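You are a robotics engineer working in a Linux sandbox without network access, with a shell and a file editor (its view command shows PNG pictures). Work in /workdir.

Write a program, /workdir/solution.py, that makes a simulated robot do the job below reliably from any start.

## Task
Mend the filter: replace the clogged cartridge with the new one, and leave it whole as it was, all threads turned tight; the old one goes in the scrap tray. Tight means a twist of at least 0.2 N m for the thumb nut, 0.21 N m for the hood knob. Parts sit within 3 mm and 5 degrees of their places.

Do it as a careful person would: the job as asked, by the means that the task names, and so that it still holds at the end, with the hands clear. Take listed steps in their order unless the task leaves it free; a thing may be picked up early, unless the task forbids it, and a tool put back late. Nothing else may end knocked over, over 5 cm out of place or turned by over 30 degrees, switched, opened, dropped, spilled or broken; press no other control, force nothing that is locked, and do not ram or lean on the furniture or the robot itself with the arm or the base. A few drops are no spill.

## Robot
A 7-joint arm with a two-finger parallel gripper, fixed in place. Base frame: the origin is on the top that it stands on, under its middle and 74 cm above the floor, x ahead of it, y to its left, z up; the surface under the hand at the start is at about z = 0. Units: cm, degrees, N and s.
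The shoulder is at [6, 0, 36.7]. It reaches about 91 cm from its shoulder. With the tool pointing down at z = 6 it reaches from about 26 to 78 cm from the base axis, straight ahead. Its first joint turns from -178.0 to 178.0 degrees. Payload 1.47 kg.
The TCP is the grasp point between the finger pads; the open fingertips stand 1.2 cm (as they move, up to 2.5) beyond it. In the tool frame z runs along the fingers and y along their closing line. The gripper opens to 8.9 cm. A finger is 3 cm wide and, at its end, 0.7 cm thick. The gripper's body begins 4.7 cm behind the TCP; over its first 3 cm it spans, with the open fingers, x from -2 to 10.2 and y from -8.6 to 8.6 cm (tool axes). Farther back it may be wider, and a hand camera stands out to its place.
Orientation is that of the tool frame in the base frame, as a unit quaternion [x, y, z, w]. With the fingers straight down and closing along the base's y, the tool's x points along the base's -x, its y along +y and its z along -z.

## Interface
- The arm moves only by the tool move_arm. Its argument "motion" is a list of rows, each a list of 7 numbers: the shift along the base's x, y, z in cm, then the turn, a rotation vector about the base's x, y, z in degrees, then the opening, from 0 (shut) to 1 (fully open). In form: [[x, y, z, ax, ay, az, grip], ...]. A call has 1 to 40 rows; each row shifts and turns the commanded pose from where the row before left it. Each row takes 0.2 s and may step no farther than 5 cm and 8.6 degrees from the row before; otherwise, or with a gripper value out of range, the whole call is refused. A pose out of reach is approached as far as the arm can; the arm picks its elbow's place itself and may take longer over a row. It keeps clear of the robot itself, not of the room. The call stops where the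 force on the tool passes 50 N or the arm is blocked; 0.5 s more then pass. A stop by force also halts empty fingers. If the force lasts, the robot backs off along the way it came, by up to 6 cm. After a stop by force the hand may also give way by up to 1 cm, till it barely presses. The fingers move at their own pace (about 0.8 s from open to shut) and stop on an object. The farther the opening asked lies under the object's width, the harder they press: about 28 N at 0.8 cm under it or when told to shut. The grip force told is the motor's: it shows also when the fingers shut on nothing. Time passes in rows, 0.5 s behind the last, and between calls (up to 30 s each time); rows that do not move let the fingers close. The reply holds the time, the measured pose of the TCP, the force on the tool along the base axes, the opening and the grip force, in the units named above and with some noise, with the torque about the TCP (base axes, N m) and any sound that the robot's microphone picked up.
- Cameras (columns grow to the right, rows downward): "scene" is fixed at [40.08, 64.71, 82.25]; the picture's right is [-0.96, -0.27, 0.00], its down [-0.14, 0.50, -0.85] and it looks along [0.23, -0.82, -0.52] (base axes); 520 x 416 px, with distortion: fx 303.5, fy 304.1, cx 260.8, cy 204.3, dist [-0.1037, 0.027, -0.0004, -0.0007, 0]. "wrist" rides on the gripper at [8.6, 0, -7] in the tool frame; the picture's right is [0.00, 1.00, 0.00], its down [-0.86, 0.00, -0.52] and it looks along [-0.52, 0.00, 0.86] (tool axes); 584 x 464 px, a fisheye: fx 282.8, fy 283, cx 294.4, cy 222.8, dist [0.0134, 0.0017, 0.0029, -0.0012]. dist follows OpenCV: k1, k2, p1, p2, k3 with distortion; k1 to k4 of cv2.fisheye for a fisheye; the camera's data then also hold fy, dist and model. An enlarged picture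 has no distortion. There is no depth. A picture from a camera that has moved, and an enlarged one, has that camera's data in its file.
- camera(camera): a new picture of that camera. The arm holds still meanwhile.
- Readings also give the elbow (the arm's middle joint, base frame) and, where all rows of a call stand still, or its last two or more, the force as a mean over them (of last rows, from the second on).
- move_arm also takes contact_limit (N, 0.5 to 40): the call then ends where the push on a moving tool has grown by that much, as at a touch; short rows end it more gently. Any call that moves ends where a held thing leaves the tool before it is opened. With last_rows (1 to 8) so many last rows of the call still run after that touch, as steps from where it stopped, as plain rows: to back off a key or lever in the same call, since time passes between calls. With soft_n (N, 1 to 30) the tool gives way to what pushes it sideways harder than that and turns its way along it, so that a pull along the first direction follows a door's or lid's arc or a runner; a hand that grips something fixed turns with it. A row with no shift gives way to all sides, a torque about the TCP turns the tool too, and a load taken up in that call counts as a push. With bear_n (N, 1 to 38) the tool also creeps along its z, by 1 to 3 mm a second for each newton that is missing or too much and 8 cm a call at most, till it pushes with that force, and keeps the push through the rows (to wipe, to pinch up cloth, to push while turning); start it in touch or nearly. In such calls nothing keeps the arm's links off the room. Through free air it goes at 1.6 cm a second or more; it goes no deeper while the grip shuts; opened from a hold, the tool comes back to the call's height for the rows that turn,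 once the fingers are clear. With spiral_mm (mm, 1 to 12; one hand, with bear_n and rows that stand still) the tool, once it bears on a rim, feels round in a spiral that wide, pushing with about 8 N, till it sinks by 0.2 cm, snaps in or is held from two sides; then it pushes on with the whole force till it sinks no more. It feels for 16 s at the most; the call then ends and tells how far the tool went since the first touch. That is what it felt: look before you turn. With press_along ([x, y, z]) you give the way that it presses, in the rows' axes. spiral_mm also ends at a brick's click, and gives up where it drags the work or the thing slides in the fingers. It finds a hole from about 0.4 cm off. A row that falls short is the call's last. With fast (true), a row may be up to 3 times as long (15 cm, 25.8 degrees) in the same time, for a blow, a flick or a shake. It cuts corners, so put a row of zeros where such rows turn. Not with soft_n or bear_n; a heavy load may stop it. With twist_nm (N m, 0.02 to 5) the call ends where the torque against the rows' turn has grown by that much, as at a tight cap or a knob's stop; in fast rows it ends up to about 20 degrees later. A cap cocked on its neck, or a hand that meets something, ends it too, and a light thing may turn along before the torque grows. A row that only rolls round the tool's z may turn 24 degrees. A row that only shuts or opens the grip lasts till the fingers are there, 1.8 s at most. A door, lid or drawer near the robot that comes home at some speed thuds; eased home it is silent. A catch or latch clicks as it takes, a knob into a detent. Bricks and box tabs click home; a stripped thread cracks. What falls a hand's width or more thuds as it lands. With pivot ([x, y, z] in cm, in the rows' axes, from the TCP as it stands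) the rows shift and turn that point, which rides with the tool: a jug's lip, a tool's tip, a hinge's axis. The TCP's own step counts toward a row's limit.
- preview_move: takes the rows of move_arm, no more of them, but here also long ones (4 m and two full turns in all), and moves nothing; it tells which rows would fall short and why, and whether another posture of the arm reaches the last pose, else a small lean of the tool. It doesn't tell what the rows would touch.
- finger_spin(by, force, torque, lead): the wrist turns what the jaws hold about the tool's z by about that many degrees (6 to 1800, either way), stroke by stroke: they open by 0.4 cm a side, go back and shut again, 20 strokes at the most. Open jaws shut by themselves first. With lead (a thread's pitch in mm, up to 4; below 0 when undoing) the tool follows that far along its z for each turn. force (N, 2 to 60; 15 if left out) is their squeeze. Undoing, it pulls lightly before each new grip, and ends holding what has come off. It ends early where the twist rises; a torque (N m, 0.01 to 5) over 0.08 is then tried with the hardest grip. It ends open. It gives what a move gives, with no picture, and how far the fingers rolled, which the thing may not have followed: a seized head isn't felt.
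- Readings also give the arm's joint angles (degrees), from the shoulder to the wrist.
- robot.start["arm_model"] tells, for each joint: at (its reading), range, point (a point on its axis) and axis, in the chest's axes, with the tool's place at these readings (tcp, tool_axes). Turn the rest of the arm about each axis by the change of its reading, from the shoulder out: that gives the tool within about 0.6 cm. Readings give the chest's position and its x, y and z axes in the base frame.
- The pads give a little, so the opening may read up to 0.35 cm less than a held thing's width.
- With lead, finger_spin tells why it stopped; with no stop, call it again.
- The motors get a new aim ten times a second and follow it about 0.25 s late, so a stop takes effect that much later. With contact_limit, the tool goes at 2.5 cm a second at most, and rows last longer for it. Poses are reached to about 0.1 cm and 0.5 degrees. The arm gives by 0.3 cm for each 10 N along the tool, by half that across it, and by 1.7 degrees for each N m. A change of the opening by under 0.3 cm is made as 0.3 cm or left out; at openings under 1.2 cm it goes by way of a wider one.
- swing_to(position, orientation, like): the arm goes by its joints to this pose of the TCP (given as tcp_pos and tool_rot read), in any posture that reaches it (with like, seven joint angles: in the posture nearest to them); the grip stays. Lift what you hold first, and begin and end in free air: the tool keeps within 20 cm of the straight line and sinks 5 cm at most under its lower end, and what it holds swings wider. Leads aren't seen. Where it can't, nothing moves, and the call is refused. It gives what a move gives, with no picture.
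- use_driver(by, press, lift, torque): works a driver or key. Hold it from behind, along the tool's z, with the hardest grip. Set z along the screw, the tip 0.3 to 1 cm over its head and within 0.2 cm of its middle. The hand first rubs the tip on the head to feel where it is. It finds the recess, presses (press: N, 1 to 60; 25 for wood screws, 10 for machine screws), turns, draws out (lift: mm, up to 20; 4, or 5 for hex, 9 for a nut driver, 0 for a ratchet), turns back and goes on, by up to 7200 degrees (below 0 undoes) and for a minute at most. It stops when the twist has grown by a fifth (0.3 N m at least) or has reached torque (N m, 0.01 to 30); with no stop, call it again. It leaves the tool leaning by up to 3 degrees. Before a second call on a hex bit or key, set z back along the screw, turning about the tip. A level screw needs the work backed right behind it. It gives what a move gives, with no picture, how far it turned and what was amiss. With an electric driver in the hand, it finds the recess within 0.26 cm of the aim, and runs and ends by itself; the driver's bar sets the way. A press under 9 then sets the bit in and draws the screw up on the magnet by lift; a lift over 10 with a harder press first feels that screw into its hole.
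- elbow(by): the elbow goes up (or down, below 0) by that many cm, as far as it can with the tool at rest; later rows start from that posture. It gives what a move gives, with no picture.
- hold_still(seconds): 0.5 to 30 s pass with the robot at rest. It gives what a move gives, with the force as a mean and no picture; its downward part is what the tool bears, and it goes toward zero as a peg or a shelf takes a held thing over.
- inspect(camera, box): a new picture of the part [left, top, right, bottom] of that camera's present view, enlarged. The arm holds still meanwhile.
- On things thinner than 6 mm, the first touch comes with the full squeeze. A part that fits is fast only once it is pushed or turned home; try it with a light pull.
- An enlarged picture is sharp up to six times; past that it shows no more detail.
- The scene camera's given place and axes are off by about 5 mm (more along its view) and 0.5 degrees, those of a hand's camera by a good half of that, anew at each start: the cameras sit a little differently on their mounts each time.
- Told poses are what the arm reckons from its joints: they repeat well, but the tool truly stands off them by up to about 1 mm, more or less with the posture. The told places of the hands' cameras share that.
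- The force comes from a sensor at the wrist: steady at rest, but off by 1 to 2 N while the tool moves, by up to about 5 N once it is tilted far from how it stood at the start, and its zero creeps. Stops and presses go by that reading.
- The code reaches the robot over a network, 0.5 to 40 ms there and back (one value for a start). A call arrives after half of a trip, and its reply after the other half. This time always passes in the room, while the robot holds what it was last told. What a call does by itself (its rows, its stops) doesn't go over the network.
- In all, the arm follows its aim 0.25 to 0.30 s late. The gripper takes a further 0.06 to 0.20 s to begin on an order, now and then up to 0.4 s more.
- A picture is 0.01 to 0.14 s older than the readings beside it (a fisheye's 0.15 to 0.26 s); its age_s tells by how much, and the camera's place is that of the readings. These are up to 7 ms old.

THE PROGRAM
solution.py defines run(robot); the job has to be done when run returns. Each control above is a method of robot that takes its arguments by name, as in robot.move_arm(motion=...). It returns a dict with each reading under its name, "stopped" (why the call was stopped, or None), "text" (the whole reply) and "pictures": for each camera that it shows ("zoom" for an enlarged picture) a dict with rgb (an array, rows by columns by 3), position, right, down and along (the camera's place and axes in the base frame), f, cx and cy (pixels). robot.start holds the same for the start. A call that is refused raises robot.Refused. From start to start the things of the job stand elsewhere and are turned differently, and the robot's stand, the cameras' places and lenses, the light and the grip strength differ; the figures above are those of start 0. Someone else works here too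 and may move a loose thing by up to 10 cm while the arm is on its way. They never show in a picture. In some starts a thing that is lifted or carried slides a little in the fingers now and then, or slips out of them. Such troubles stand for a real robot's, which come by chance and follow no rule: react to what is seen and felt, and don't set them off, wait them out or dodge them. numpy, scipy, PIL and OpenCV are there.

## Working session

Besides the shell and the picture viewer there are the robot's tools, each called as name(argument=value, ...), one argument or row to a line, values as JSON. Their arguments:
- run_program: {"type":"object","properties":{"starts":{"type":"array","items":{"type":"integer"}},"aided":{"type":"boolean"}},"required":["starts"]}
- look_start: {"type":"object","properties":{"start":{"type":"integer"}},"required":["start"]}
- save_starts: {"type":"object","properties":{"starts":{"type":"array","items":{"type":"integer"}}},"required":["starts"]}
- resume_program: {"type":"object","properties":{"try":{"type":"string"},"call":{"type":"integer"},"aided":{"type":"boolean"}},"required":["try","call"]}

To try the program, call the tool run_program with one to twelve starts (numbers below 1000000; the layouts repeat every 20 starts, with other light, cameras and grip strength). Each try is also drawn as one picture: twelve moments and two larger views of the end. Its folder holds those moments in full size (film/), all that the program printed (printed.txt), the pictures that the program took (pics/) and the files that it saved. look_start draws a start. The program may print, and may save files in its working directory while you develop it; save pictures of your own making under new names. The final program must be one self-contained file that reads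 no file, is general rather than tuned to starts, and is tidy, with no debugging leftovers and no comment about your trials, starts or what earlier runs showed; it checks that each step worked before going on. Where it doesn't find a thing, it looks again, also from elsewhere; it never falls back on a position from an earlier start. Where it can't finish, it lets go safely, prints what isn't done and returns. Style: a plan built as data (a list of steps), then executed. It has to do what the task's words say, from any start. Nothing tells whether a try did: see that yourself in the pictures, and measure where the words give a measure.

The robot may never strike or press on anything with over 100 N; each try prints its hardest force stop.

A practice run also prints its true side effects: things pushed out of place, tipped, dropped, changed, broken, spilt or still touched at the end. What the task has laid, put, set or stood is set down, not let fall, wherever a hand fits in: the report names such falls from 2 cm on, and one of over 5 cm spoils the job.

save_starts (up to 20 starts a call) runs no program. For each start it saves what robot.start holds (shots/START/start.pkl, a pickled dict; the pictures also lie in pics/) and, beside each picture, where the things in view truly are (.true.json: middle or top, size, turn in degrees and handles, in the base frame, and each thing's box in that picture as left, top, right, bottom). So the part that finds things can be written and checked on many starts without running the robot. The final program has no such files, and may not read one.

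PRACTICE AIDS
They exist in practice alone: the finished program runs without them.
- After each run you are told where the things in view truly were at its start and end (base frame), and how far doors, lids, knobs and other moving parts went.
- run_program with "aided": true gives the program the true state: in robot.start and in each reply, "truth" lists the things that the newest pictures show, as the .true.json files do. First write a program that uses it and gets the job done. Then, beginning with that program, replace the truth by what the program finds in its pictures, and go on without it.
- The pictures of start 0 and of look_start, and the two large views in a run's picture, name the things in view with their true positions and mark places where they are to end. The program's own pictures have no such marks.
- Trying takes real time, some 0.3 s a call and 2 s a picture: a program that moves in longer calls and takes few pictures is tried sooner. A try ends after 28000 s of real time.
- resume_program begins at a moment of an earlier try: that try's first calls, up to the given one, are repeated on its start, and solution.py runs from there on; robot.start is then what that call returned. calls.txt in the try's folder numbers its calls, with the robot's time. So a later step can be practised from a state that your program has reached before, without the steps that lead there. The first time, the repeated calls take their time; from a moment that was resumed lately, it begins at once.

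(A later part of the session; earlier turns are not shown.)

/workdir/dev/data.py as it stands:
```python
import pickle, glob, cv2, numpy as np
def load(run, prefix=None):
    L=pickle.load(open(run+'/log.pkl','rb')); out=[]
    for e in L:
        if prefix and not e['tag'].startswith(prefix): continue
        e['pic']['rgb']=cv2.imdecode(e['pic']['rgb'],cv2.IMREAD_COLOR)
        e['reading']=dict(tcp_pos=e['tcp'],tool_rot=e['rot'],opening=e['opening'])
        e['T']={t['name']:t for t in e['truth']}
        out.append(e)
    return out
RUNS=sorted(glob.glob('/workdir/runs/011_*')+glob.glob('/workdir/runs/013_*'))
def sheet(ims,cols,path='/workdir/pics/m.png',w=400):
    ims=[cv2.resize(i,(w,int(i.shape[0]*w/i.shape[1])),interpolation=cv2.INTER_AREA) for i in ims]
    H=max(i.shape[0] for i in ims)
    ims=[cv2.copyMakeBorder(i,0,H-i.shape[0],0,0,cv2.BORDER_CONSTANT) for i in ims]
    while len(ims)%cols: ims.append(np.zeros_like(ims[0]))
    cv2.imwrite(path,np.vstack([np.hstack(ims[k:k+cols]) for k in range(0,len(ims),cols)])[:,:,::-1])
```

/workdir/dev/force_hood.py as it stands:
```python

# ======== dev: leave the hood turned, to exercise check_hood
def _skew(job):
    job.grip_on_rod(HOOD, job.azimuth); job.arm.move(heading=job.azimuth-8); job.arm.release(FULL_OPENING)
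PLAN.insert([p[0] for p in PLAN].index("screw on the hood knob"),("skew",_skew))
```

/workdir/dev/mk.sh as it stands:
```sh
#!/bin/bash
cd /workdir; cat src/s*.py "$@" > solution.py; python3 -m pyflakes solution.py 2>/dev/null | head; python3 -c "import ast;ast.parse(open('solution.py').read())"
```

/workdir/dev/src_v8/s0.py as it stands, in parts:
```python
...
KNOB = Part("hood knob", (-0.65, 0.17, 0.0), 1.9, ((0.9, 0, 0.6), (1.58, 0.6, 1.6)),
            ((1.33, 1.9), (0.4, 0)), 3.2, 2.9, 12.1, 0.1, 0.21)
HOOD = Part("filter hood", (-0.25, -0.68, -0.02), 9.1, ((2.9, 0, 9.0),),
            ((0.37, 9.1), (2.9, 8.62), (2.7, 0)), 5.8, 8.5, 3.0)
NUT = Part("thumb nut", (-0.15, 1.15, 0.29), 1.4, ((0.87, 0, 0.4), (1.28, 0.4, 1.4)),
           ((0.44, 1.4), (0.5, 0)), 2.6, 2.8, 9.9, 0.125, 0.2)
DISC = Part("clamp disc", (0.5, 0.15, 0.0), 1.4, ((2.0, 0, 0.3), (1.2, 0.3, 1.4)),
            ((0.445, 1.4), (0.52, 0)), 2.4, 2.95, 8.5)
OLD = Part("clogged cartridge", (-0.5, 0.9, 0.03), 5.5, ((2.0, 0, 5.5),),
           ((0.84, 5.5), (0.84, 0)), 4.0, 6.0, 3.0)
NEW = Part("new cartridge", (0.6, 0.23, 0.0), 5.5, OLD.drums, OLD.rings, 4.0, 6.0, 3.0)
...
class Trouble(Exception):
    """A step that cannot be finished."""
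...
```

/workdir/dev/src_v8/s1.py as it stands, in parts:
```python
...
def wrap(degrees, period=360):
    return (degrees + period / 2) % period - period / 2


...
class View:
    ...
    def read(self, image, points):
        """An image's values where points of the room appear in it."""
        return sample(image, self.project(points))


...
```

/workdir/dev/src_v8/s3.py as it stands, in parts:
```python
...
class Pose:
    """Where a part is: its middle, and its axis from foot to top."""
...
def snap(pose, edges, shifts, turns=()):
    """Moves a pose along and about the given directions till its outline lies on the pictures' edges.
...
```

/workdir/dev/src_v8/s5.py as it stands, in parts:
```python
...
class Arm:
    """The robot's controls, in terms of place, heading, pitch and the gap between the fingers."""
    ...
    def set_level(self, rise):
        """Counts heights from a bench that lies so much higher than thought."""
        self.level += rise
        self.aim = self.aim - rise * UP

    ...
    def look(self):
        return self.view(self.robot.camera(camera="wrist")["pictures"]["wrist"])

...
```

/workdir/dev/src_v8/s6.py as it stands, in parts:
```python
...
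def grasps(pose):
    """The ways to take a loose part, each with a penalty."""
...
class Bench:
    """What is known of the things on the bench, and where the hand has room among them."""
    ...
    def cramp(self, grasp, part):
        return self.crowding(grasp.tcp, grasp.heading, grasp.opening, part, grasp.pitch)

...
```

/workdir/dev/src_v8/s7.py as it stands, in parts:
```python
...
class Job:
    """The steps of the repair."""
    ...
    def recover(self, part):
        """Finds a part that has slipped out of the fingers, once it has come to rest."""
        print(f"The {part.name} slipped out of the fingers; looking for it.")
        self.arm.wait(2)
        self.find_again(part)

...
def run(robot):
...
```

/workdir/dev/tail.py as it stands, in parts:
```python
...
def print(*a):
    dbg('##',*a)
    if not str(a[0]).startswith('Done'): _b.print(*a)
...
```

View /workdir/runs/063_start243/film.png

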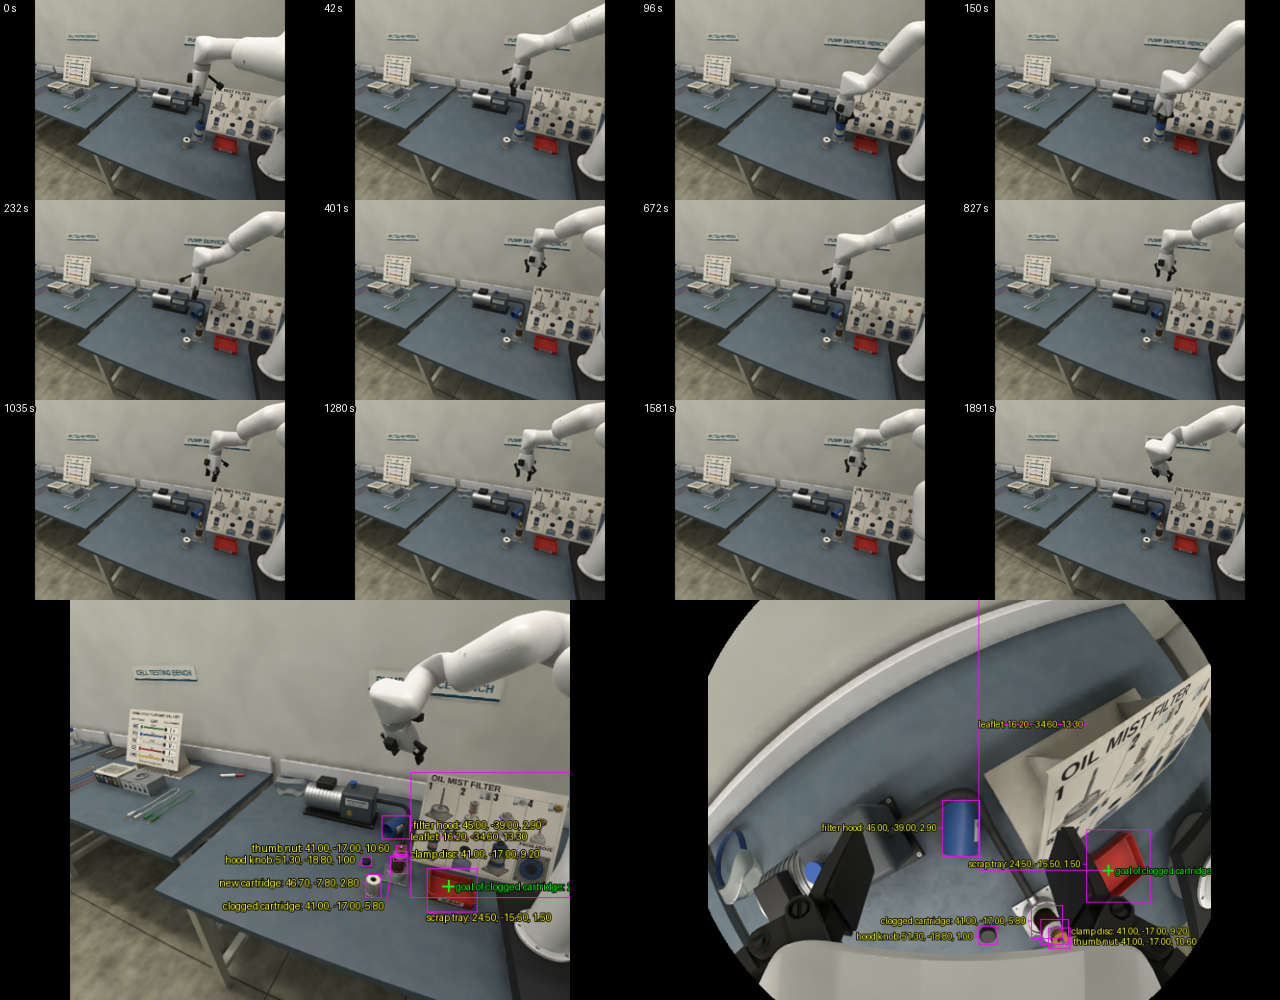

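View /tmp/inner62.png

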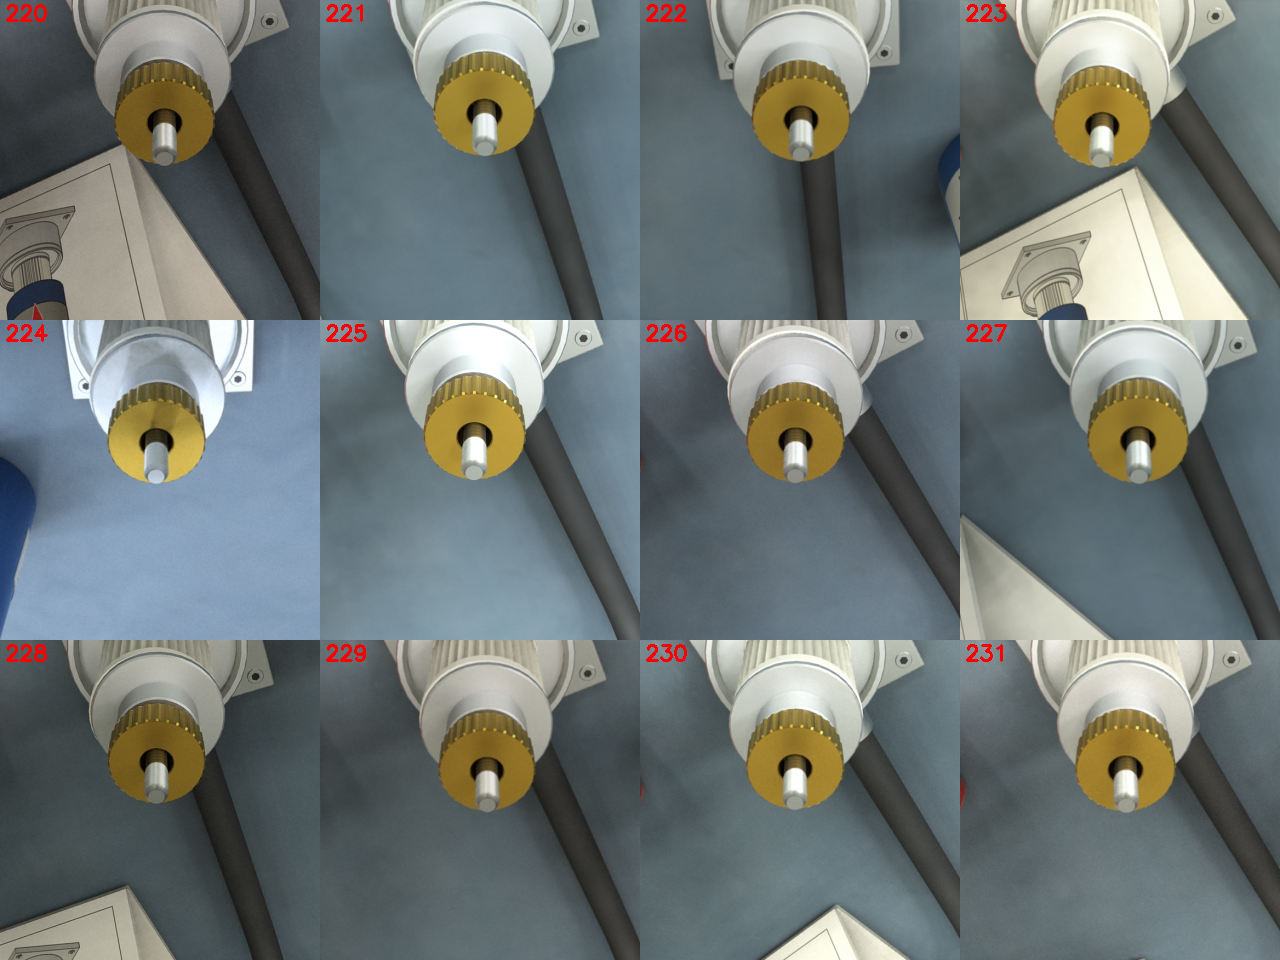

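```bash
cd /workdir; ls runs/063_start243; ls runs/063_start243/pics | wc -l; sed -n 1,3p runs/063_start243/calls.txt | cut -c1-200; sed -n 125,260p runs/063_start243/calls.txt | cut -c1-110
```

```text
calls.txt
film
film.png
pics
printed.txt
solution.py
356
1 0.0 s camera
2 0.0 s camera
3 1.1 s move_arm
125 174.1 s move_arm
126 176.2 s move_arm
127 177.0 s move_arm
128 178.0 s move_arm
129 178.7 s move_arm
130 180.1 s move_arm
131 182.3 s move_arm
132 183.6 s move_arm
133 185.8 s move_arm
134 186.5 s move_arm
135 188.3 s move_arm
136 189.2 s move_arm
137 190.8 s move_arm
138 196.6 s move_arm
139 198.5 s move_arm
140 199.4 s move_arm
141 200.4 s move_arm
142 201.6 s move_arm
143 202.7 s move_arm
144 203.7 s move_arm
145 204.6 s move_arm
146 204.6 s inspect
147 206.8 s move_arm
148 208.0 s move_arm
149 209.2 s move_arm
150 210.3 s move_arm
151 210.3 s camera
152 212.3 s move_arm
153 213.7 s move_arm
154 214.8 s move_arm
155 214.8 s inspect
156 216.7 s move_arm
157 220.5 s move_arm
158 222.4 s move_arm
159 228.2 s move_arm
160 229.9 s move_arm
161 232.4 s hold_still
162 233.8 s move_arm
163 236.7 s move_arm
164 236.7 s camera
165 240.6 s move_arm
166 240.6 s camera
167 244.5 s move_arm
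168 245.6 s move_arm
169 245.6 s camera
170 247.8 s move_arm
171 249.0 s move_arm
172 250.1 s move_arm
173 251.3 s move_arm
174 252.2 s move_arm
175 252.2 s inspect
176 254.6 s move_arm
177 255.8 s move_arm
178 256.9 s move_arm
179 257.9 s move_arm
180 257.9 s inspect
181 271.7 s move_arm
182 272.8 s move_arm
183 274.0 s move_arm
184 274.9 s move_arm
185 274.9 s inspect
186 277.4 s move_arm
187 278.5 s move_arm
188 279.7 s move_arm
189 280.8 s move_arm
190 281.8 s move_arm
191 282.7 s move_arm
192 282.7 s inspect
193 300.2 s move_arm
194 308.7 s move_arm
195 309.5 s move_arm
196 310.6 s move_arm
197 311.8 s move_arm
198 312.8 s move_arm
199 313.7 s move_arm
200 314.6 s move_arm
201 314.7 s inspect
202 316.4 s move_arm
203 321.6 s move_arm
204 322.8 s move_arm
205 323.9 s move_arm
206 324.9 s move_arm
207 325.8 s move_arm
208 325.9 s inspect
209 328.2 s move_arm
210 329.4 s move_arm
211 330.5 s move_arm
212 330.5 s camera
213 331.9 s move_arm
214 333.9 s move_arm
215 335.0 s move_arm
216 336.2 s move_arm
217 337.1 s move_arm
218 338.1 s move_arm
219 339.0 s move_arm
220 339.0 s inspect
221 340.4 s move_arm
222 341.6 s move_arm
223 342.8 s move_arm
224 343.7 s move_arm
225 344.6 s move_arm
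226 344.7 s inspect
227 359.5 s move_arm
228 360.6 s move_arm
229 360.6 s camera
230 364.5 s move_arm
231 365.7 s move_arm
232 365.7 s camera
233 369.6 s move_arm
234 369.6 s camera
235 372.8 s move_arm
236 374.1 s move_arm
237 375.1 s move_arm
238 375.1 s inspect
239 376.5 s move_arm
240 378.8 s move_arm
241 380.0 s move_arm
242 381.2 s move_arm
243 382.3 s move_arm
244 383.3 s move_arm
245 384.2 s move_arm
246 384.2 s inspect
247 401.5 s move_arm
248 402.6 s move_arm
249 403.8 s move_arm
250 404.7 s move_arm
251 404.8 s inspect
252 406.2 s move_arm
253 407.4 s move_arm
254 408.3 s move_arm
255 408.3 s inspect
256 409.7 s move_arm
257 410.9 s move_arm
258 411.8 s move_arm
259 411.8 s inspect
260 428.1 s move_arm
```

```bash
cd /workdir && dev/mk.sh dev/tail.py; ls dev; sed -n 60,120p dev/tail.py
```

```text
a1.py
a2.py
a3.py
a4.py
a5.py
a6.py
a7.py
a7b.py
a8.py
a9.py
b1.py
b2.py
b3.py
base.py
c1.py
c2.py
c3.py
c4.py
c5.py
cam.py
cands.pkl
data.py
dots.py
drop.py
e1.py
e10.py
e11.py
e2.py
e3.py
e4.py
e5.py
e6.py
e7.py
e8.py
e9.py
ed.py
edge.py
el.py
fl.py
force_hood.py
gr.py
h.py
hid.py
ih.py
ih2.py
ih3.py
ik.py
inner.py
jr.py
lb.py
lb2.py
lb3.py
lb4.py
lib.py
mk.sh
mont.py
mounts.pkl
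ns.py
offc.py
rec_eval.pkl
rodfall.py
rodfall2.py
rs.py
rs2.py
slide.py
sm.py
solution_clean_v5.py
solution_clean_v7.py
solution_clean_v8.py
src_v1
src_v2
src_v3
src_v4
src_v5
src_v6
src_v7
src_v8
t1.py
t2.py
t3.py
tail.py
tq.py
tr.py
v1.py
v1lib.py
v2.py
x1.py
x2.py
                        if _T.get(t['name'])!=key: dbg('  '*_depth[0]+'   TRUTH',t['name'],t['centre'],'yaw',t['yaw'],'tilt',t['tilt'])
                        _T[t['name']]=key
            return r
        return call
_T={}; _V=[]
_zoom=Arm.zoom
def _z(self,point,radius):
    import sys
    v=_zoom(self,point,radius); fr=sys._getframe(1); who=fr.f_code.co_name; job=fr.f_locals.get('self'); part=fr.f_locals.get('part')
    _V.append(dict(who=who,part=part and part.name,call=len(_REC)-1,level=self.level,mount=self.mount,hand=(v.tcp,v.tool.as_quat(),v.opening),point=point,axis=job.bench.axis if getattr(job,'bench',None) else None,tone=job.bench.tone if getattr(job,'bench',None) else None))
    return v
Arm.zoom=_z
_run=run
def run(robot):
    rob=_Rob(robot)
    try: _run(rob)
    except Exception: _b.print(_tb.format_exc()[-900:]); dbg(_tb.format_exc())
    finally: _pk.dump(_REC,open('rec.pkl','wb')); _pk.dump(_V,open('zooms.pkl','wb'))
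```

run_program(
  starts=[243],
  aided=true,
)

```text
start 243: the program ran to its end; ended at 866 s after 573 calls; force stops 0; side effects: none; picture: runs/064_start243/film.png
truly, at the start (base frame, cm): new cartridge middle [46.7, -7.8, 2.8], turned -89.0 degrees; filter hood middle [41.0, -17.0, 7.6], turned 180.0 degrees; hood knob middle [41.0, -17.0, 13.1], turned 180.0 degrees; scrap top [24.5, -15.5, 0.4], turned 180.0 degrees; scrap tray middle [24.5, -15.5, 1.5], turned 180.0 degrees; leaflet middle [16.2, -34.6, 13.3], turned 179.0 degrees
truly, at the end (base frame, cm): filter hood middle [41.0, -17.0, 7.6], turned -180.0 degrees; hood knob middle [41.0, -17.0, 13.1], turned 65.0 degrees; clogged cartridge middle [24.1, -15.4, 3.2], turned 177.0 degrees; scrap top [24.5, -15.5, 0.4], turned 180.0 degrees; scrap tray middle [24.5, -15.5, 1.5], turned 180.0 degrees; leaflet middle [16.2, -34.6, 13.3], turned 179.0 degrees
```

```bash
cd /workdir && wc -l dev/rs.py dev/rs2.py dev/force_hood.py dev/drop.py dev/lib.py; cat dev/rs2.py | head -50; cat dev/drop.py; ls runs/063_start243/pics | sed -n 1,80p | tr '\n' ' '; cat runs/063_start243/pics/164_wrist.json
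```

```text
  19 dev/rs.py
  16 dev/rs2.py
   5 dev/force_hood.py
  36 dev/drop.py
  38 dev/lib.py
 114 total
import sys,re,glob,numpy as np
N={'d knob':'hood knob','mb nut':'thumb nut','p disc':'clamp disc','r hood':'filter hood','tridge':'new cartridge'}
for d in sorted(sum([glob.glob(f'/workdir/runs/{a}_start*') for a in sys.argv[1:]],[])):
    L=[l.strip() for l in open(d+'/dbg.txt')]; T={}; prev=None
    for i,l in enumerate(L):
        if l.startswith('> seen_anyhow'): prev=None
        m=re.match(r'TRUTH (.*?) \[(.*?)\].*tilt (\S+)',l)
        if m: T[m[1]]=(np.array(eval(m[2])),float(m[3]))
        m=re.match(r'= recognise \((.{6})@\[(.*?)\] lean (\d+)/(\S+), (\S+)\)',l)
        if m and N[m[1]] in T:
            foot=np.array(m[2].split(),float); a,b=np.radians([float(m[3]),float(m[4])]); h={'d knob':1.9,'r hood':9.1,'tridge':5.5}.get(m[1],1.4)
            ax=np.array([np.sin(a)*np.cos(b),np.sin(a)*np.sin(b),np.cos(a)]); mid=foot+h/2*ax
            t,tilt=T[N[m[1]]]; err=np.linalg.norm(mid-t)
            if prev is not None and np.linalg.norm(prev[0]-mid)<0.25 and prev[1]@ax>0.98:
                print(d[-11:],m[1],'err %.1f'%err,'lean',m[3],'true',tilt,'match',prev[2],m[5])
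            prev=(mid,ax,m[5])

# ======== dev: deliberate drops to practise the recovery
def _drop(job,part,rng):
    arm,bench=job.arm,job.bench
    try:
        job.fetch(part,arm.heading)
        to=job.axis+rng.uniform(3,13)*towards(bearing(arm.aim-job.axis)+rng.uniform(-40,40))
        low=3 if part.height>3 else 8
        arm.go(at_height(to,part.carry)); arm.go(pitch=float(np.clip(rng.normal(0,18),-30,45)))
        if part.height>3 and apart(to,job.axis)>9: arm.go(at_height(to,rng.uniform(6,14)+part.hold))
        arm.release(FULL_OPENING); arm.wait(1); arm.rise(TRAVEL); arm.go(pitch=0.0)
    except Slipped: pass
    job.recover(part)
    for _ in range(4):
        try:
            c=job.choose_parking(part); job.fetch(part,arm.heading); job.park(part,c); return job.locate(part)
        except Slipped: job.recover(part)
def _drops(job):
    rng=np.random.default_rng(int(abs(job.axis[0]*1e4))%100000)
    for part in DROPS:
        t0=_T0[0]=job.arm.reading['clock']; dbg('@@ drop',part.name)
        try: p=_drop(job,part,rng); print('ok',part.name.split()[-1],round(job.arm.reading['clock']-t0),end=None) if 0 else dbg('@@ ok',part.name,round(job.arm.reading['clock']-t0))
        except Trouble as e:
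            print('FAILED',part.name,e); dbg('@@ FAILED',part.name,e)
            _T0[0]=1e9; job.withdraw(); job.arm.go(pitch=0.0)
_print=print
def print(*a): dbg('##',*a) if 'slipped' in str(a[0]) else _print(*a)
DROPS=[NUT,DISC,KNOB,NEW,HOOD]
PLAN=PLAN[:6]+[('drops',_drops)]

_T0=[1e9]
_lk=Arm.look
def _lk2(self):
    if self.reading['clock']>_T0[0]+900: raise Trouble('practice time-out')
    return _lk(self)
Arm.look=_lk2
000_scene.json 000_scene.png 000_wrist.json 000_wrist.png 001_wrist.json 001_wrist.png 002_scene.json 002_scene.png 009_zoom.json 009_zoom.png 017_zoom.json 017_zoom.png 022_zoom.json 022_zoom.png 025_zoom.json 025_zoom.png 030_zoom.json 030_zoom.png 035_zoom.json 035_zoom.png 039_zoom.json 039_zoom.png 043_wrist.json 043_wrist.png 044_zoom.json 044_zoom.png 048_wrist.json 048_wrist.png 049_zoom.json 049_zoom.png 053_wrist.json 053_wrist.png 054_zoom.json 054_zoom.png 059_zoom.json 059_zoom.png 067_zoom.json 067_zoom.png 073_wrist.json 073_wrist.png 082_zoom.json 082_zoom.png 1002_zoom.json 1002_zoom.png 1009_zoom.json 1009_zoom.png 1013_zoom.json 1013_zoom.png 1017_zoom.json 1017_zoom.png 1022_zoom.json 1022_zoom.png 1039_zoom.json 1039_zoom.png 1043_zoom.json 1043_zoom.png 1047_zoom.json 1047_zoom.png 1051_zoom.json 1051_zoom.png 1058_zoom.json 1058_zoom.png 1064_zoom.json 1064_zoom.png 1072_zoom.json 1072_zoom.png 174_zoom.json 174_zoom.png 180_wrist.json 180_wrist.png 184_zoom.json 184_zoom.png 195_wrist.json 195_wrist.png 197_wrist.json 197_wrist.png 201_wrist.json 201_wrist.png 207_zoom.json 207_zoom.png cat: runs/063_start243/pics/164_wrist.json: No such file or directory
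```

```bash
cd /workdir && cat > dev/snap.py <<'E'
# usage: snap.py run_dir nsteps out.pkl : replays a traced run and pickles the job's state
import sys,pickle,cv2,numpy as np,glob
src=''.join(open(f).read() for f in sorted(glob.glob('/workdir/src/s*.py')))
import types; M=types.ModuleType('M'); sys.modules['M']=M; exec(src,M.__dict__)
REC=pickle.load(open(sys.argv[1]+'/rec.pkl','rb'))
def un(r):
    r=dict(r)
    if r.get('pictures'): r['pictures']={k:{**p,'rgb':cv2.imdecode(p['rgb'],1)} for k,p in r['pictures'].items()}
    return r
class Rob:
    class Refused(Exception): pass
    def __init__(s): s.start=un(REC[0][2]); s.i=0
    def __getattr__(s,name):
        def call(**k):
            s.i+=1; n,kk,r=REC[s.i]; assert n==name,(s.i,n,name)
            if isinstance(r,str): raise s.Refused(r)
            return un(r)
        return call
job=M.Job(Rob())
for name,step,*a in M.PLAN[:int(sys.argv[2])]: step(job,*a); print(name)
b=job.bench
st=dict(level=job.arm.level,mount=job.arm.mount,axis=b.axis,unseen=b.room.unseen,tray=b.tray,tone=b.tone,stack=[p.name for p in b.stack],
        loose={p.name:(q.middle,q.axis) for p,q in b.loose.items()},vent=job.vent_turn,label=job.label)
pickle.dump(st,open(sys.argv[3],'wb')); print({k:v for k,v in st.items() if k not in('unseen','label')})
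E
python3 dev/snap.py runs/064_start243 3 dev/st243.pkl
python3 - <<'E'
import pickle,base64,zlib
b=base64.b64encode(zlib.compress(open('/workdir/dev/st243.pkl','rb').read(),9)).decode(); print(len(b))
open('/workdir/dev/res243.py','w').write('''
# ======== dev: resume with a stored state
import base64,zlib
_ST=_pk.loads(zlib.decompress(base64.b64decode("%s")))
def _load(job):
    P={p.name:p for p in (KNOB,HOOD,NUT,DISC,OLD,NEW)}; arm=job.arm
    arm.set_level(_ST['level']); arm.mount=_ST['mount']; arm.gap=arm.reading['opening']; arm.first_view=arm.look()
    b=job.bench=Bench(_ST['axis']); b.room.unseen=_ST['unseen'].copy(); b.tray=_ST['tray']; b.tone=_ST['tone']; b.stack=[P[n] for n in _ST['stack']]
    b.loose={P[n]:Pose(P[n],*v) for n,v in _ST['loose'].items()}; job.vent_turn=_ST['vent']; job.label=_ST['label']
    arm.heading=job.azimuth+wrap(arm.heading-job.azimuth)
    job.recover(HOOD)
PLAN=[('load',_load),PLAN[3]]
_T0=[1e9]
_lk=Arm.zoom
def _lk2(self,*a):
    if self.reading['clock']>900: raise Trouble('practice time-out')
    return _lk(self,*a)
Arm.zoom=_lk2
''' % b)
E
dev/mk.sh dev/tail.py dev/res243.py
```

```text
find the filter
find the scrap tray and the new cartridge
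take off the hood knob
{'level': np.float64(-0.029999999999998722), 'mount': array([-0.4539862 ,  0.03686426,  0.12434279, -0.00221177, -0.00227131,
       -0.0035326 ]), 'axis': array([ 40.92120288, -16.91786754,   0.        ]), 'tray': (array([ 23.9211998 , -15.29286671,   0.        ]), array([6.99999905, 5.12499905]), -0.0), 'tone': array([ 4.8285537 , -0.11489302,  0.01276214], dtype=float32), 'stack': ['clogged cartridge', 'clamp disc', 'thumb nut', 'filter hood'], 'loose': {'new cartridge': (array([46.62848265, -7.72371661,  2.70219318]), array([9.55909724e-03, 6.44079175e-04, 9.99954103e-01])), 'hood knob': (array([ 51.22110376, -18.71526728,   0.95      ]), array([0., 0., 1.]))}, 'vent': np.float64(0.1887450284176017)}
11648
```

resume_program(
  try="runs/063_start243",
  call=160,
  aided=true,
)

```text
start 243: the program ran to its end; ended at 904 s after 351 calls; force stops 0; side effects: none; picture: runs/065_start243/film.png
truly, at the start (base frame, cm): new cartridge middle [46.7, -7.8, 2.8], turned -89.0 degrees; filter hood middle [41.0, -17.0, 7.6], turned 180.0 degrees; hood knob middle [41.0, -17.0, 13.1], turned 180.0 degrees; scrap top [24.5, -15.5, 0.4], turned 180.0 degrees; scrap tray middle [24.5, -15.5, 1.5], turned 180.0 degrees; leaflet middle [16.2, -34.6, 13.3], turned 179.0 degrees
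truly, at the end (base frame, cm): new cartridge middle [46.7, -7.8, 2.8], turned -89.0 degrees; clamp disc middle [41.0, -17.0, 9.2], turned 180.0 degrees; filter hood middle [45.0, -39.0, 2.9], turned -32.0 degrees; thumb nut middle [41.0, -17.0, 10.6], turned 180.0 degrees; hood knob middle [51.3, -18.8, 1.0], turned -43.0 degrees; clogged cartridge middle [41.0, -17.0, 5.8], turned 180.0 degrees; scrap top [24.5, -15.5, 0.4], turned 180.0 degrees; leaflet middle [16.2, -34.6, 13.3], turned 179.0 degrees; scrap tray middle [24.5, -15.5, 1.5], turned 180.0 degrees
The filter hood slipped out of the fingers; looking for it.
Stopped: practice time-out. Not done: take off the hood.
```

```bash
cd /workdir && grep -v -E '^\s*\. [0-9]+ (t[0-9]+ .* [0-9.]+ $|inspect|camera)' runs/065_start243/dbg.txt | grep -v -E 'hover|< close_view' | cut -c1-190 | head -130
```

```text
   TRUTH new cartridge [46.7, -7.8, 2.8] yaw -89.0 tilt 0
   TRUTH clamp disc [41.0, -17.0, 9.2] yaw 180.0 tilt 0
   TRUTH filter hood [45.9, -39.1, 2.9] yaw 165.0 tilt 90
   TRUTH thumb nut [41.0, -17.0, 10.6] yaw 180.0 tilt 0
   TRUTH hood knob [51.3, -18.8, 1.0] yaw -43.0 tilt 0
   TRUTH clogged cartridge [41.0, -17.0, 5.8] yaw 180.0 tilt 0
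   TRUTH scrap tray [24.5, -15.5, 1.5] yaw 180.0 tilt 0
   TRUTH filter hood [44.7, -38.8, 2.9] yaw -15.0 tilt 90
> recover filter hood
## The filter hood slipped out of the fingers; looking for it.
  > find_again filter hood
    > search filter hood [ 47.73 -28.57  24.22]
         TRUTH filter hood [45.0, -39.0, 2.9] yaw -32.0 tilt 90
      = colour_spots ([ 45.73 -38.07   2.9 ], [ 46.73 -32.07   5.9 ])
      > seen_anyhow filter hood [ 45.73 -38.07   2.9 ] 21.00
        > close_view filter hood [ 45.73 -38.07   2.9 ] -139.78 21.00
        > close_view filter hood [ 45.73 -38.07   2.9 ] -69.78 21.00
        = recognise (r hood@[ 47.47 -34.69   6.41] lean 90/-90, 0.18)
      > seen_anyhow filter hood [ 46.73 -32.07   5.9 ] 21.00
        > close_view filter hood [ 46.73 -32.07   5.9 ] -4.46 21.00
        > close_view filter hood [ 46.73 -32.07   5.9 ] 65.54 21.00
        = recognise (r hood@[ 40.32 -33.56   3.  ] lean 90/-38, -0.10)
      = colour_spots ([ 44.42 -40.42   3.9 ], [ 47.42 -34.92   4.9 ])
      > seen_anyhow filter hood [ 44.42 -40.42   3.9 ] 21.00
        > close_view filter hood [ 44.42 -40.42   3.9 ] -132.30 21.00
        > close_view filter hood [ 44.42 -40.42   3.9 ] -62.30 21.00
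        = recognise (r hood@[ 42.72 -42.44   3.03] lean 90/58, 0.23)
        = has_colour True
        > close_view filter hood [ 45.1  -38.57   3.03] 29.47 21.00
        > close_view filter hood [ 45.1  -38.57   3.03] -60.53 21.00
        = recognise (r hood@[ 47.37 -35.16   2.9 ] lean 89/-124, 0.45)
        = has_colour True
        > right_way_round r hood@[ 47.37 -35.16   2.9 ] lean 89/-124
          = fit_vents (r hood@[ 47.49 -35.08   2.54] lean 89/-124, 11.53)
        < right_way_round r hood@[ 47.37 -35.16   2.9 ] lean 89/-124
      < seen_anyhow r hood@[ 47.37 -35.16   2.9 ] lean 89/-124
    < search r hood@[ 47.37 -35.16   2.9 ] lean 89/-124
## Done: load
> choose_parking filter hood
  = parking ([ 47.67 -28.61   0.  ], -20.97)
< choose_parking ([ 47.67 -28.61   0.  ], -20.97)
> fetch filter hood -20.97
  > locate filter hood
    > seen_anyhow filter hood [ 44.86 -38.95   2.98]
      > close_view filter hood [ 44.86 -38.95   2.98] 29.03 0.00
      > close_view filter hood [ 44.86 -38.95   2.98] -60.97 0.00
      = recognise (r hood@[ 47.31 -35.06   3.03] lean 90/-122, 0.52)
      = has_colour True
      > right_way_round r hood@[ 47.31 -35.06   3.03] lean 90/-122
        = fit_vents (r hood@[ 47.32 -34.97   2.65] lean 90/-122, 12.55)
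      < right_way_round r hood@[ 47.31 -35.06   3.03] lean 90/-122
    < seen_anyhow r hood@[ 47.31 -35.06   3.03] lean 90/-122
  < locate r hood@[ 47.31 -35.06   3.03] lean 90/-122
  . 88 preview_move every row is in reach
  > reach_for filter hood grasp [ 45.9 -37.2   4.5] h-121 w6.0 p35 turn0
    . 95 t404 [45.97, -37.14, 9.4] h-121 p34.8 F [-0.1, 1.0, 0.7] Tz 0.01 o 7.28 0.0 contact_limit=5 stopped in row 25: the force on the tool changed b
  < reach_for False
  > locate filter hood
    > seen_anyhow filter hood [ 44.88 -38.9    3.04]
      > close_view filter hood [ 44.88 -38.9    3.04] 29.08 0.00
      > close_view filter hood [ 44.88 -38.9    3.04] -60.92 0.00
      = recognise (r hood@[ 47.32 -35.06   3.02] lean 90/-122, 0.49)
      = has_colour True
      > right_way_round r hood@[ 47.32 -35.06   3.02] lean 90/-122
        = fit_vents (r hood@[ 47.3  -34.96   2.68] lean 90/-122, 12.67)
      < right_way_round r hood@[ 47.32 -35.06   3.02] lean 90/-122
    < seen_anyhow r hood@[ 47.32 -35.06   3.02] lean 90/-122
  < locate r hood@[ 47.32 -35.06   3.02] lean 90/-122
  . 113 preview_move every row is in reach
  > reach_for filter hood grasp [ 45.1 -38.5   3.7] h-121 w6.0 p35 turn0
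    . 119 t448 [45.04, -38.54, 7.94] h-121 p35.0 F [-1.8, -0.2, -1.4] Tz -0.11 o 7.13 0.0 contact_limit=5 stopped in row 28: the force on the tool changed b
  < reach_for False
  > locate filter hood
    > seen_anyhow filter hood [ 44.9  -38.91   3.03]
      > close_view filter hood [ 44.9  -38.91   3.03] 29.08 0.00
      > close_view filter hood [ 44.9  -38.91   3.03] -60.92 0.00
      = recognise (r hood@[ 47.56 -35.21   2.99] lean 90/-122, 0.35)
      = has_colour True
      > close_view filter hood [ 45.12 -39.05   3.  ] 29.13 0.00
      > close_view filter hood [ 45.12 -39.05   3.  ] -60.87 0.00
      = recognise (r hood@[ 47.59 -35.17   3.04] lean 90/-122, 0.34)
      = has_colour True
      > right_way_round r hood@[ 47.59 -35.17   3.04] lean 90/-122
        = fit_vents (r hood@[ 47.32 -34.97   2.61] lean 90/-122, 12.59)
      < right_way_round r hood@[ 47.59 -35.17   3.04] lean 90/-122
    < seen_anyhow r hood@[ 47.59 -35.17   3.04] lean 90/-122
  < locate r hood@[ 47.59 -35.17   3.04] lean 90/-122
  > reach_for filter hood grasp [ 45.7 -38.2   3.9] h59 w6.0 p0 turn0
    . 155 t524 [45.7, -38.11, 6.55] h59 p-0.1 F [1.1, 0.9, 0.1] Tz -0.07 o 7.24 0.1 contact_limit=5 stopped in row 32: the force on the tool changed b
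  < reach_for False
  > locate filter hood
    > seen_anyhow filter hood [ 45.15 -39.01   3.05]
      > close_view filter hood [ 45.15 -39.01   3.05] 29.17 0.00
      > close_view filter hood [ 45.15 -39.01   3.05] -60.83 0.00
      = recognise (r hood@[ 47.35 -35.03   3.11] lean 90/-122, 0.45)
      = has_colour True
      > close_view filter hood [ 44.93 -38.88   3.13] 29.13 0.00
      > close_view filter hood [ 44.93 -38.88   3.13] -60.87 0.00
      = recognise (r hood@[ 47.35 -35.05   3.04] lean 90/-122, 0.50)
      = has_colour True
      > right_way_round r hood@[ 47.35 -35.05   3.04] lean 90/-122
        = fit_vents (r hood@[ 47.29 -34.97   2.65] lean 90/-122, 12.64)
      < right_way_round r hood@[ 47.35 -35.05   3.04] lean 90/-122
    < seen_anyhow r hood@[ 47.35 -35.05   3.04] lean 90/-122
  < locate r hood@[ 47.35 -35.05   3.04] lean 90/-122
  . 186 preview_move every row is in reach
  > reach_for filter hood grasp [ 44.7 -39.4   3.7] h-121 w6.0 p35 turn0
    . 194 t594 [44.66, -39.39, 11.55] h-121 p35.0 F [-0.4, 0.5, 1.1] Tz -0.1 o 7.15 0.0 contact_limit=5 stopped in row 22: the force on the tool changed b
  < reach_for False
  > locate filter hood
    > seen_anyhow filter hood [ 44.93 -38.89   3.06]
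      > close_view filter hood [ 44.93 -38.89   3.06] 29.12 0.00
      > close_view filter hood [ 44.93 -38.89   3.06] -60.88 0.00
      = recognise (r hood@[ 47.55 -35.21   3.08] lean 90/-122, 0.37)
      = has_colour True
      > close_view filter hood [ 45.12 -39.05   3.1 ] 29.12 0.00
      > close_view filter hood [ 45.12 -39.05   3.1 ] -60.88 0.00
      = recognise (r hood@[ 47.33 -35.06   2.94] lean 90/-122, 0.49)
      = has_colour True
      > right_way_round r hood@[ 47.33 -35.06   2.94] lean 90/-122
          . 222 t659 [50.52, -30.08, 12.59] h58 p-0.1 F [0.2, -0.2, -0.1] Tz -0.01 o 8.84 0.0 contact_limit=6 
        = fit_vents None
        = fit_vents (r hood@[ 47.29 -34.98   2.85] lean 90/-122, 12.67)
      < right_way_round r hood@[ 47.33 -35.06   2.94] lean 90/-122
    < seen_anyhow r hood@[ 47.33 -35.06   2.94] lean 90/-122
  < locate r hood@[ 47.33 -35.06   2.94] lean 90/-122
  > reach_for filter hood grasp [ 45.4 -38.    4.7] h59 w6.0 p0 turn0
    . 237 t688 [45.47, -38.0, 6.56] h59 p0.1 F [0.9, 0.7, -0.4] Tz -0.05 o 7.15 0.0 contact_limit=5 stopped in row 32: the force on the tool changed b
  < reach_for False
  > locate filter hood
```

```bash
cd /workdir && ls runs/065_start243/pics/*.png | wc -l; python3 - <<'E'
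import glob,cv2,numpy as np
fs=sorted(glob.glob('/workdir/runs/065_start243/pics/*.png'),key=lambda f:int(f.split('/')[-1].split('_')[0]))
print([f.split('/')[-1][:-4] for f in fs][-70:])
E
grep -n -E '^\s*\. [0-9]+ (inspect|camera)' runs/065_start243/dbg.txt | wc -l
```

```text
54
['192_wrist', '193_wrist', '199_wrist', '201_wrist', '205_wrist', '210_zoom', '214_zoom', '220_zoom', '224_zoom', '228_wrist', '231_wrist', '234_wrist', '242_zoom', '247_zoom', '253_zoom', '258_zoom', '264_zoom', '268_wrist', '275_zoom', '280_zoom', '286_zoom', '303_zoom', '307_zoom', '313_zoom', '330_zoom', '336_zoom', '341_zoom', '348_zoom', '353_zoom', '369_zoom', '373_zoom', '380_zoom', '386_zoom', '392_zoom', '412_zoom', '417_zoom', '421_zoom', '428_zoom', '435_zoom', '442_zoom', '454_zoom', '458_zoom', '466_zoom', '473_zoom', '490_zoom', '494_zoom', '500_zoom', '507_zoom', '519_zoom', '525_zoom', '532_zoom', '549_zoom', '553_zoom', '559_zoom']
54
```

```bash
cd /workdir && python3 - <<'E'
import cv2,numpy as np
d='/workdir/runs/065_start243/pics/'
t=[cv2.resize(cv2.imread(d+n+'.png'),(560,445) if 'wrist' in n else (445,445)) for n in ['231_wrist','234_wrist','275_zoom','280_zoom','286_zoom']]
a=np.hstack(t[:2]); b=np.hstack(t[2:]); a=np.pad(a,((0,0),(0,b.shape[1]-a.shape[1]),(0,0)))
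cv2.imwrite('/tmp/m.png',np.vstack([a,b]))
E
```

```text
(no output)
```

View /tmp/m.png

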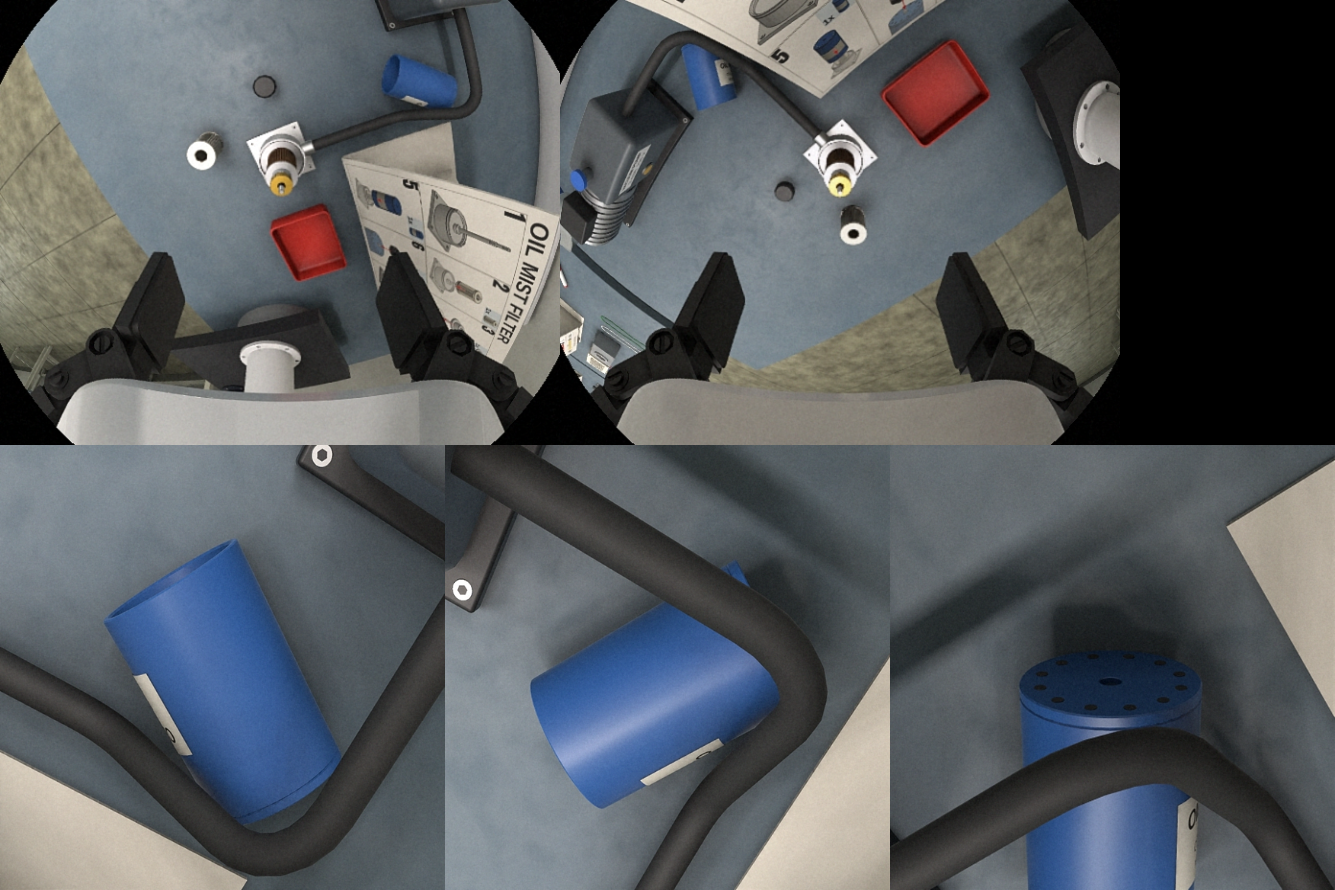

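```bash
cd /workdir && cat > dev/rep.py <<'E'
# replays a traced run with the present sources till a hook raises
import sys,pickle,cv2,numpy as np,glob,types,os
def load(run,*extra,src_dir='/workdir/src'):
    src=''.join(open(f).read() for f in sorted(glob.glob(src_dir+'/s*.py')))+'\nimport pickle as _pk\n'+''.join(open(f).read() for f in extra)
    M=types.ModuleType('M'); sys.modules['M']=M; exec(src,M.__dict__)
    REC=pickle.load(open(run+'/rec.pkl','rb'))
    def un(r):
        r=dict(r)
        if r.get('pictures'): r['pictures']={k:{**p,'rgb':cv2.imdecode(p['rgb'],1)} for k,p in r['pictures'].items()}
        return r
    class Rob:
        class Refused(Exception): pass
        def __init__(s): s.start=un(REC[0][2]); s.i=0
        def __getattr__(s,name):
            def call(**k):
                s.i+=1; n,kk,r=REC[s.i]; assert n==name,(s.i,n,name)
                if isinstance(r,str): raise s.Refused(r)
                return un(r)
            return call
    return M,Rob()
E
cat > /tmp/r1.py <<'E'
import sys; sys.path.insert(0,'/workdir/dev'); from rep import *
M,rob=load('/workdir/runs/065_start243','/workdir/dev/res243.py')
class Stop(BaseException): pass
def hook(self,pose,liked,failed):
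    pickle.dump(dict(unseen=self.room.unseen,axis=self.axis,tray=self.tray,loose={p.name:(q.middle,q.axis) for p,q in self.loose.items()},stack=[p.name for p in self.stack]),open('/tmp/b243.pkl','wb'))
    ways=sorted([(pen+self.cramp(g,pose.part),pen,i,g) for i,(pen,g) in enumerate(M.grasps(pose))])
    for c,pen,_,g in ways[:14]: print(round(c),round(pen),np.round(g.tcp,1),round(g.heading),g.pitch,g.purpose)
    u=self.room.unseen; v0=self.room.voxels[0,0,0]
    print('     '+' '.join('%2d'%(v0[0]+i) for i in range(34,62)))
    for j in range(40,10,-1):
        print('%4d '%(v0[1]+j)+' '.join(('%2d'%np.nonzero(u[i,j,:16])[0].max() if u[i,j,:16].any() else ' .') for i in range(34,62)))
    raise Stop
M.Bench.ranked_grasps=hook
try: M.run(rob)
except Stop: pass
E
python3 /tmp/r1.py
```

```text
The filter hood slipped out of the fingers; looking for it.
Done: load
50 28 [ 45.9 -37.2   4.5] -121 35.0 move
50 22 [ 45.4 -38.    4.5] -121 35.0 move
53 18 [ 45.1 -38.5   3.7] -121 35.0 move
57 24 [ 45.6 -37.7   3.7] -121 35.0 move
61 28 [ 44.9 -38.9   4.5] -121 35.0 move
61 25 [ 45.4 -38.2   4.3] -131 35.0 move
62 24 [ 44.6 -39.4   3.7] -121 35.0 move
66 17 [ 45.4 -38.    3.8] 59 0.0 move
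66 21 [ 45.4 -38.    4.8] 59 0.0 move
67 31 [ 46.1 -37.5   4.3] -131 35.0 move
69 21 [ 45.1 -38.7   3.5] -131 35.0 move
72 27 [ 45.7 -37.9   3.5] -131 35.0 move
72 33 [ 45.5 -37.2   4.2] -111 35.0 move
73 27 [ 45.2 -38.2   4.2] -111 35.0 move
     29 30 31 32 33 34 35 36 37 38 39 40 41 42 43 44 45 46 47 48 49 50 51 52 53 54 55 56
 -21  .  .  .  .  .  .  .  .  .  2  5  8  2  .  .  .  .  .  .  .  .  .  .  .  .  .  .  .
 -22  .  .  .  .  .  .  .  .  .  .  2  5  .  .  .  .  .  .  .  .  .  .  .  .  .  .  .  .
 -23  .  .  .  .  .  .  .  .  .  .  2  4  .  .  .  .  .  .  .  .  .  .  .  .  .  .  .  .
 -24  1  1  1  1  1  0  0 12 12  .  2  4  2  .  .  .  .  .  .  .  .  .  .  .  .  .  .  .
 -25  4 13 13 14  4  4  4 15 15 13  1  4  2  .  .  .  .  .  .  .  .  .  .  .  .  .  .  .
 -26  7  7  7  7  7  7  7 15  .  .  1  4  2  .  .  .  .  .  .  .  .  .  .  .  .  .  .  .
 -27 10 10 10 10 10 10 10 10  .  .  9  3  2  .  .  .  .  .  .  .  .  .  .  .  .  .  .  .
 -28 13 14 13 13 13 13 13 13  5  .  9  4  1  .  .  .  .  .  .  .  .  .  .  .  .  .  .  .
 -29 15 15 15 15 15 15 15 15  9  .  9  3  2  .  .  .  .  .  .  .  .  .  .  .  .  .  .  .
 -30 15 15 15 15 15 15 15 15  8  .  9  4  .  .  .  .  .  .  .  .  .  .  .  .  .  .  .  .
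 -31 15 15 15 15 15 15 15 15 12  .  8  4  2  .  .  .  .  .  .  .  .  .  .  .  .  .  .  .
 -32 15 15 15 15 15 15 15 15 11 13  9  4  1  .  .  .  .  .  .  .  .  .  .  .  .  .  .  .
 -33 15 15 15 15 15 15 15 15 10 12  9  3  2  .  .  .  .  .  .  .  .  .  .  .  .  .  .  .
 -34 15 15 15 15 15 15 15 15  9 11 10  6  2  .  .  .  .  .  .  .  .  .  .  .  .  .  .  .
 -35 15 15 15 15 15 15 15 15  8  . 11  7  2  .  . 15  .  .  .  .  .  .  .  .  .  .  .  .
 -36 15 15 15 15 15 15 15 15  7  0 11  8  3  .  .  .  . 15  .  .  .  . 15 15  . 12  .  9
 -37 15 15 15 15 15 15 15 15  9  . 10  9  4  .  . 15  . 15 15 15 15 15 15 15 11 14 15 15
 -38 15 15 15 15 15 15 15 15  8  8 10 10  5 14 14 13  . 14 14 14 14 14 13  4  8 15 15 15
 -39 15 15 15 15 15 15 15 15  7  7  9 12 13 13 13  .  . 13 13 13 13  . 15  7 10 15 15 15
 -40 15 15 15 15 15 15 15 15 15 15 15 15 15 12 12  .  . 15 15 13 15  .  .  4 12 15 15 15
 -41 15 15 15 15 15 15 15 15 15 15 15 15 15 15 15 15 15 15 15 15 15 15 15 15 15 15 15 15
 -42 15 15 15 15 15 15 15 15 15 15 15 15 15 15 15 15 15 15 15 15 15 15 15 15 15 15 15 15
 -43 15 15 15 15 15 15 15 15 15 15 15 15 15 15 15 15 15 15 15 15 15 15 15 15 15 15 15 15
 -44 15 15 15 15 15 15 15 15 15 15 15 15 15 15 15 15 15 15 15 15 15 15 15 15 15 15 15 15
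 -45 15 15 15 15 15 15 15 15 15 15 15 15 15 15 15 15 15 15 15 15 15 15 15 15 15 15 15 15
 -46 15 15 15 15 15 15 15 15 15 15 15 15 15 15 15 15 15 15 15 15 15 15 15 15 15 15 15 15
 -47 15 15 15 15 15 15 15 15 15 15 15 15 15 15 15 15 15 15 15 15 15 15 15 15 15 15 15 15
 -48 15 15 15 15 15 15 15 15 15 15 15 15 15 15 15 15 15 15 15 15 15 15 15 15 15 15 15 15
 -49 15 15 15 15 15 15 15 15 15 15 15 15 15 15 15 15 15 15 15 15 15 15 15 15 15 15 15 15
 -50 15 15 15 15 15 15 15 15 15 15 15 15 15 15 15 15 15 15 15 15 15 15 15 15 15 15 15 15
```

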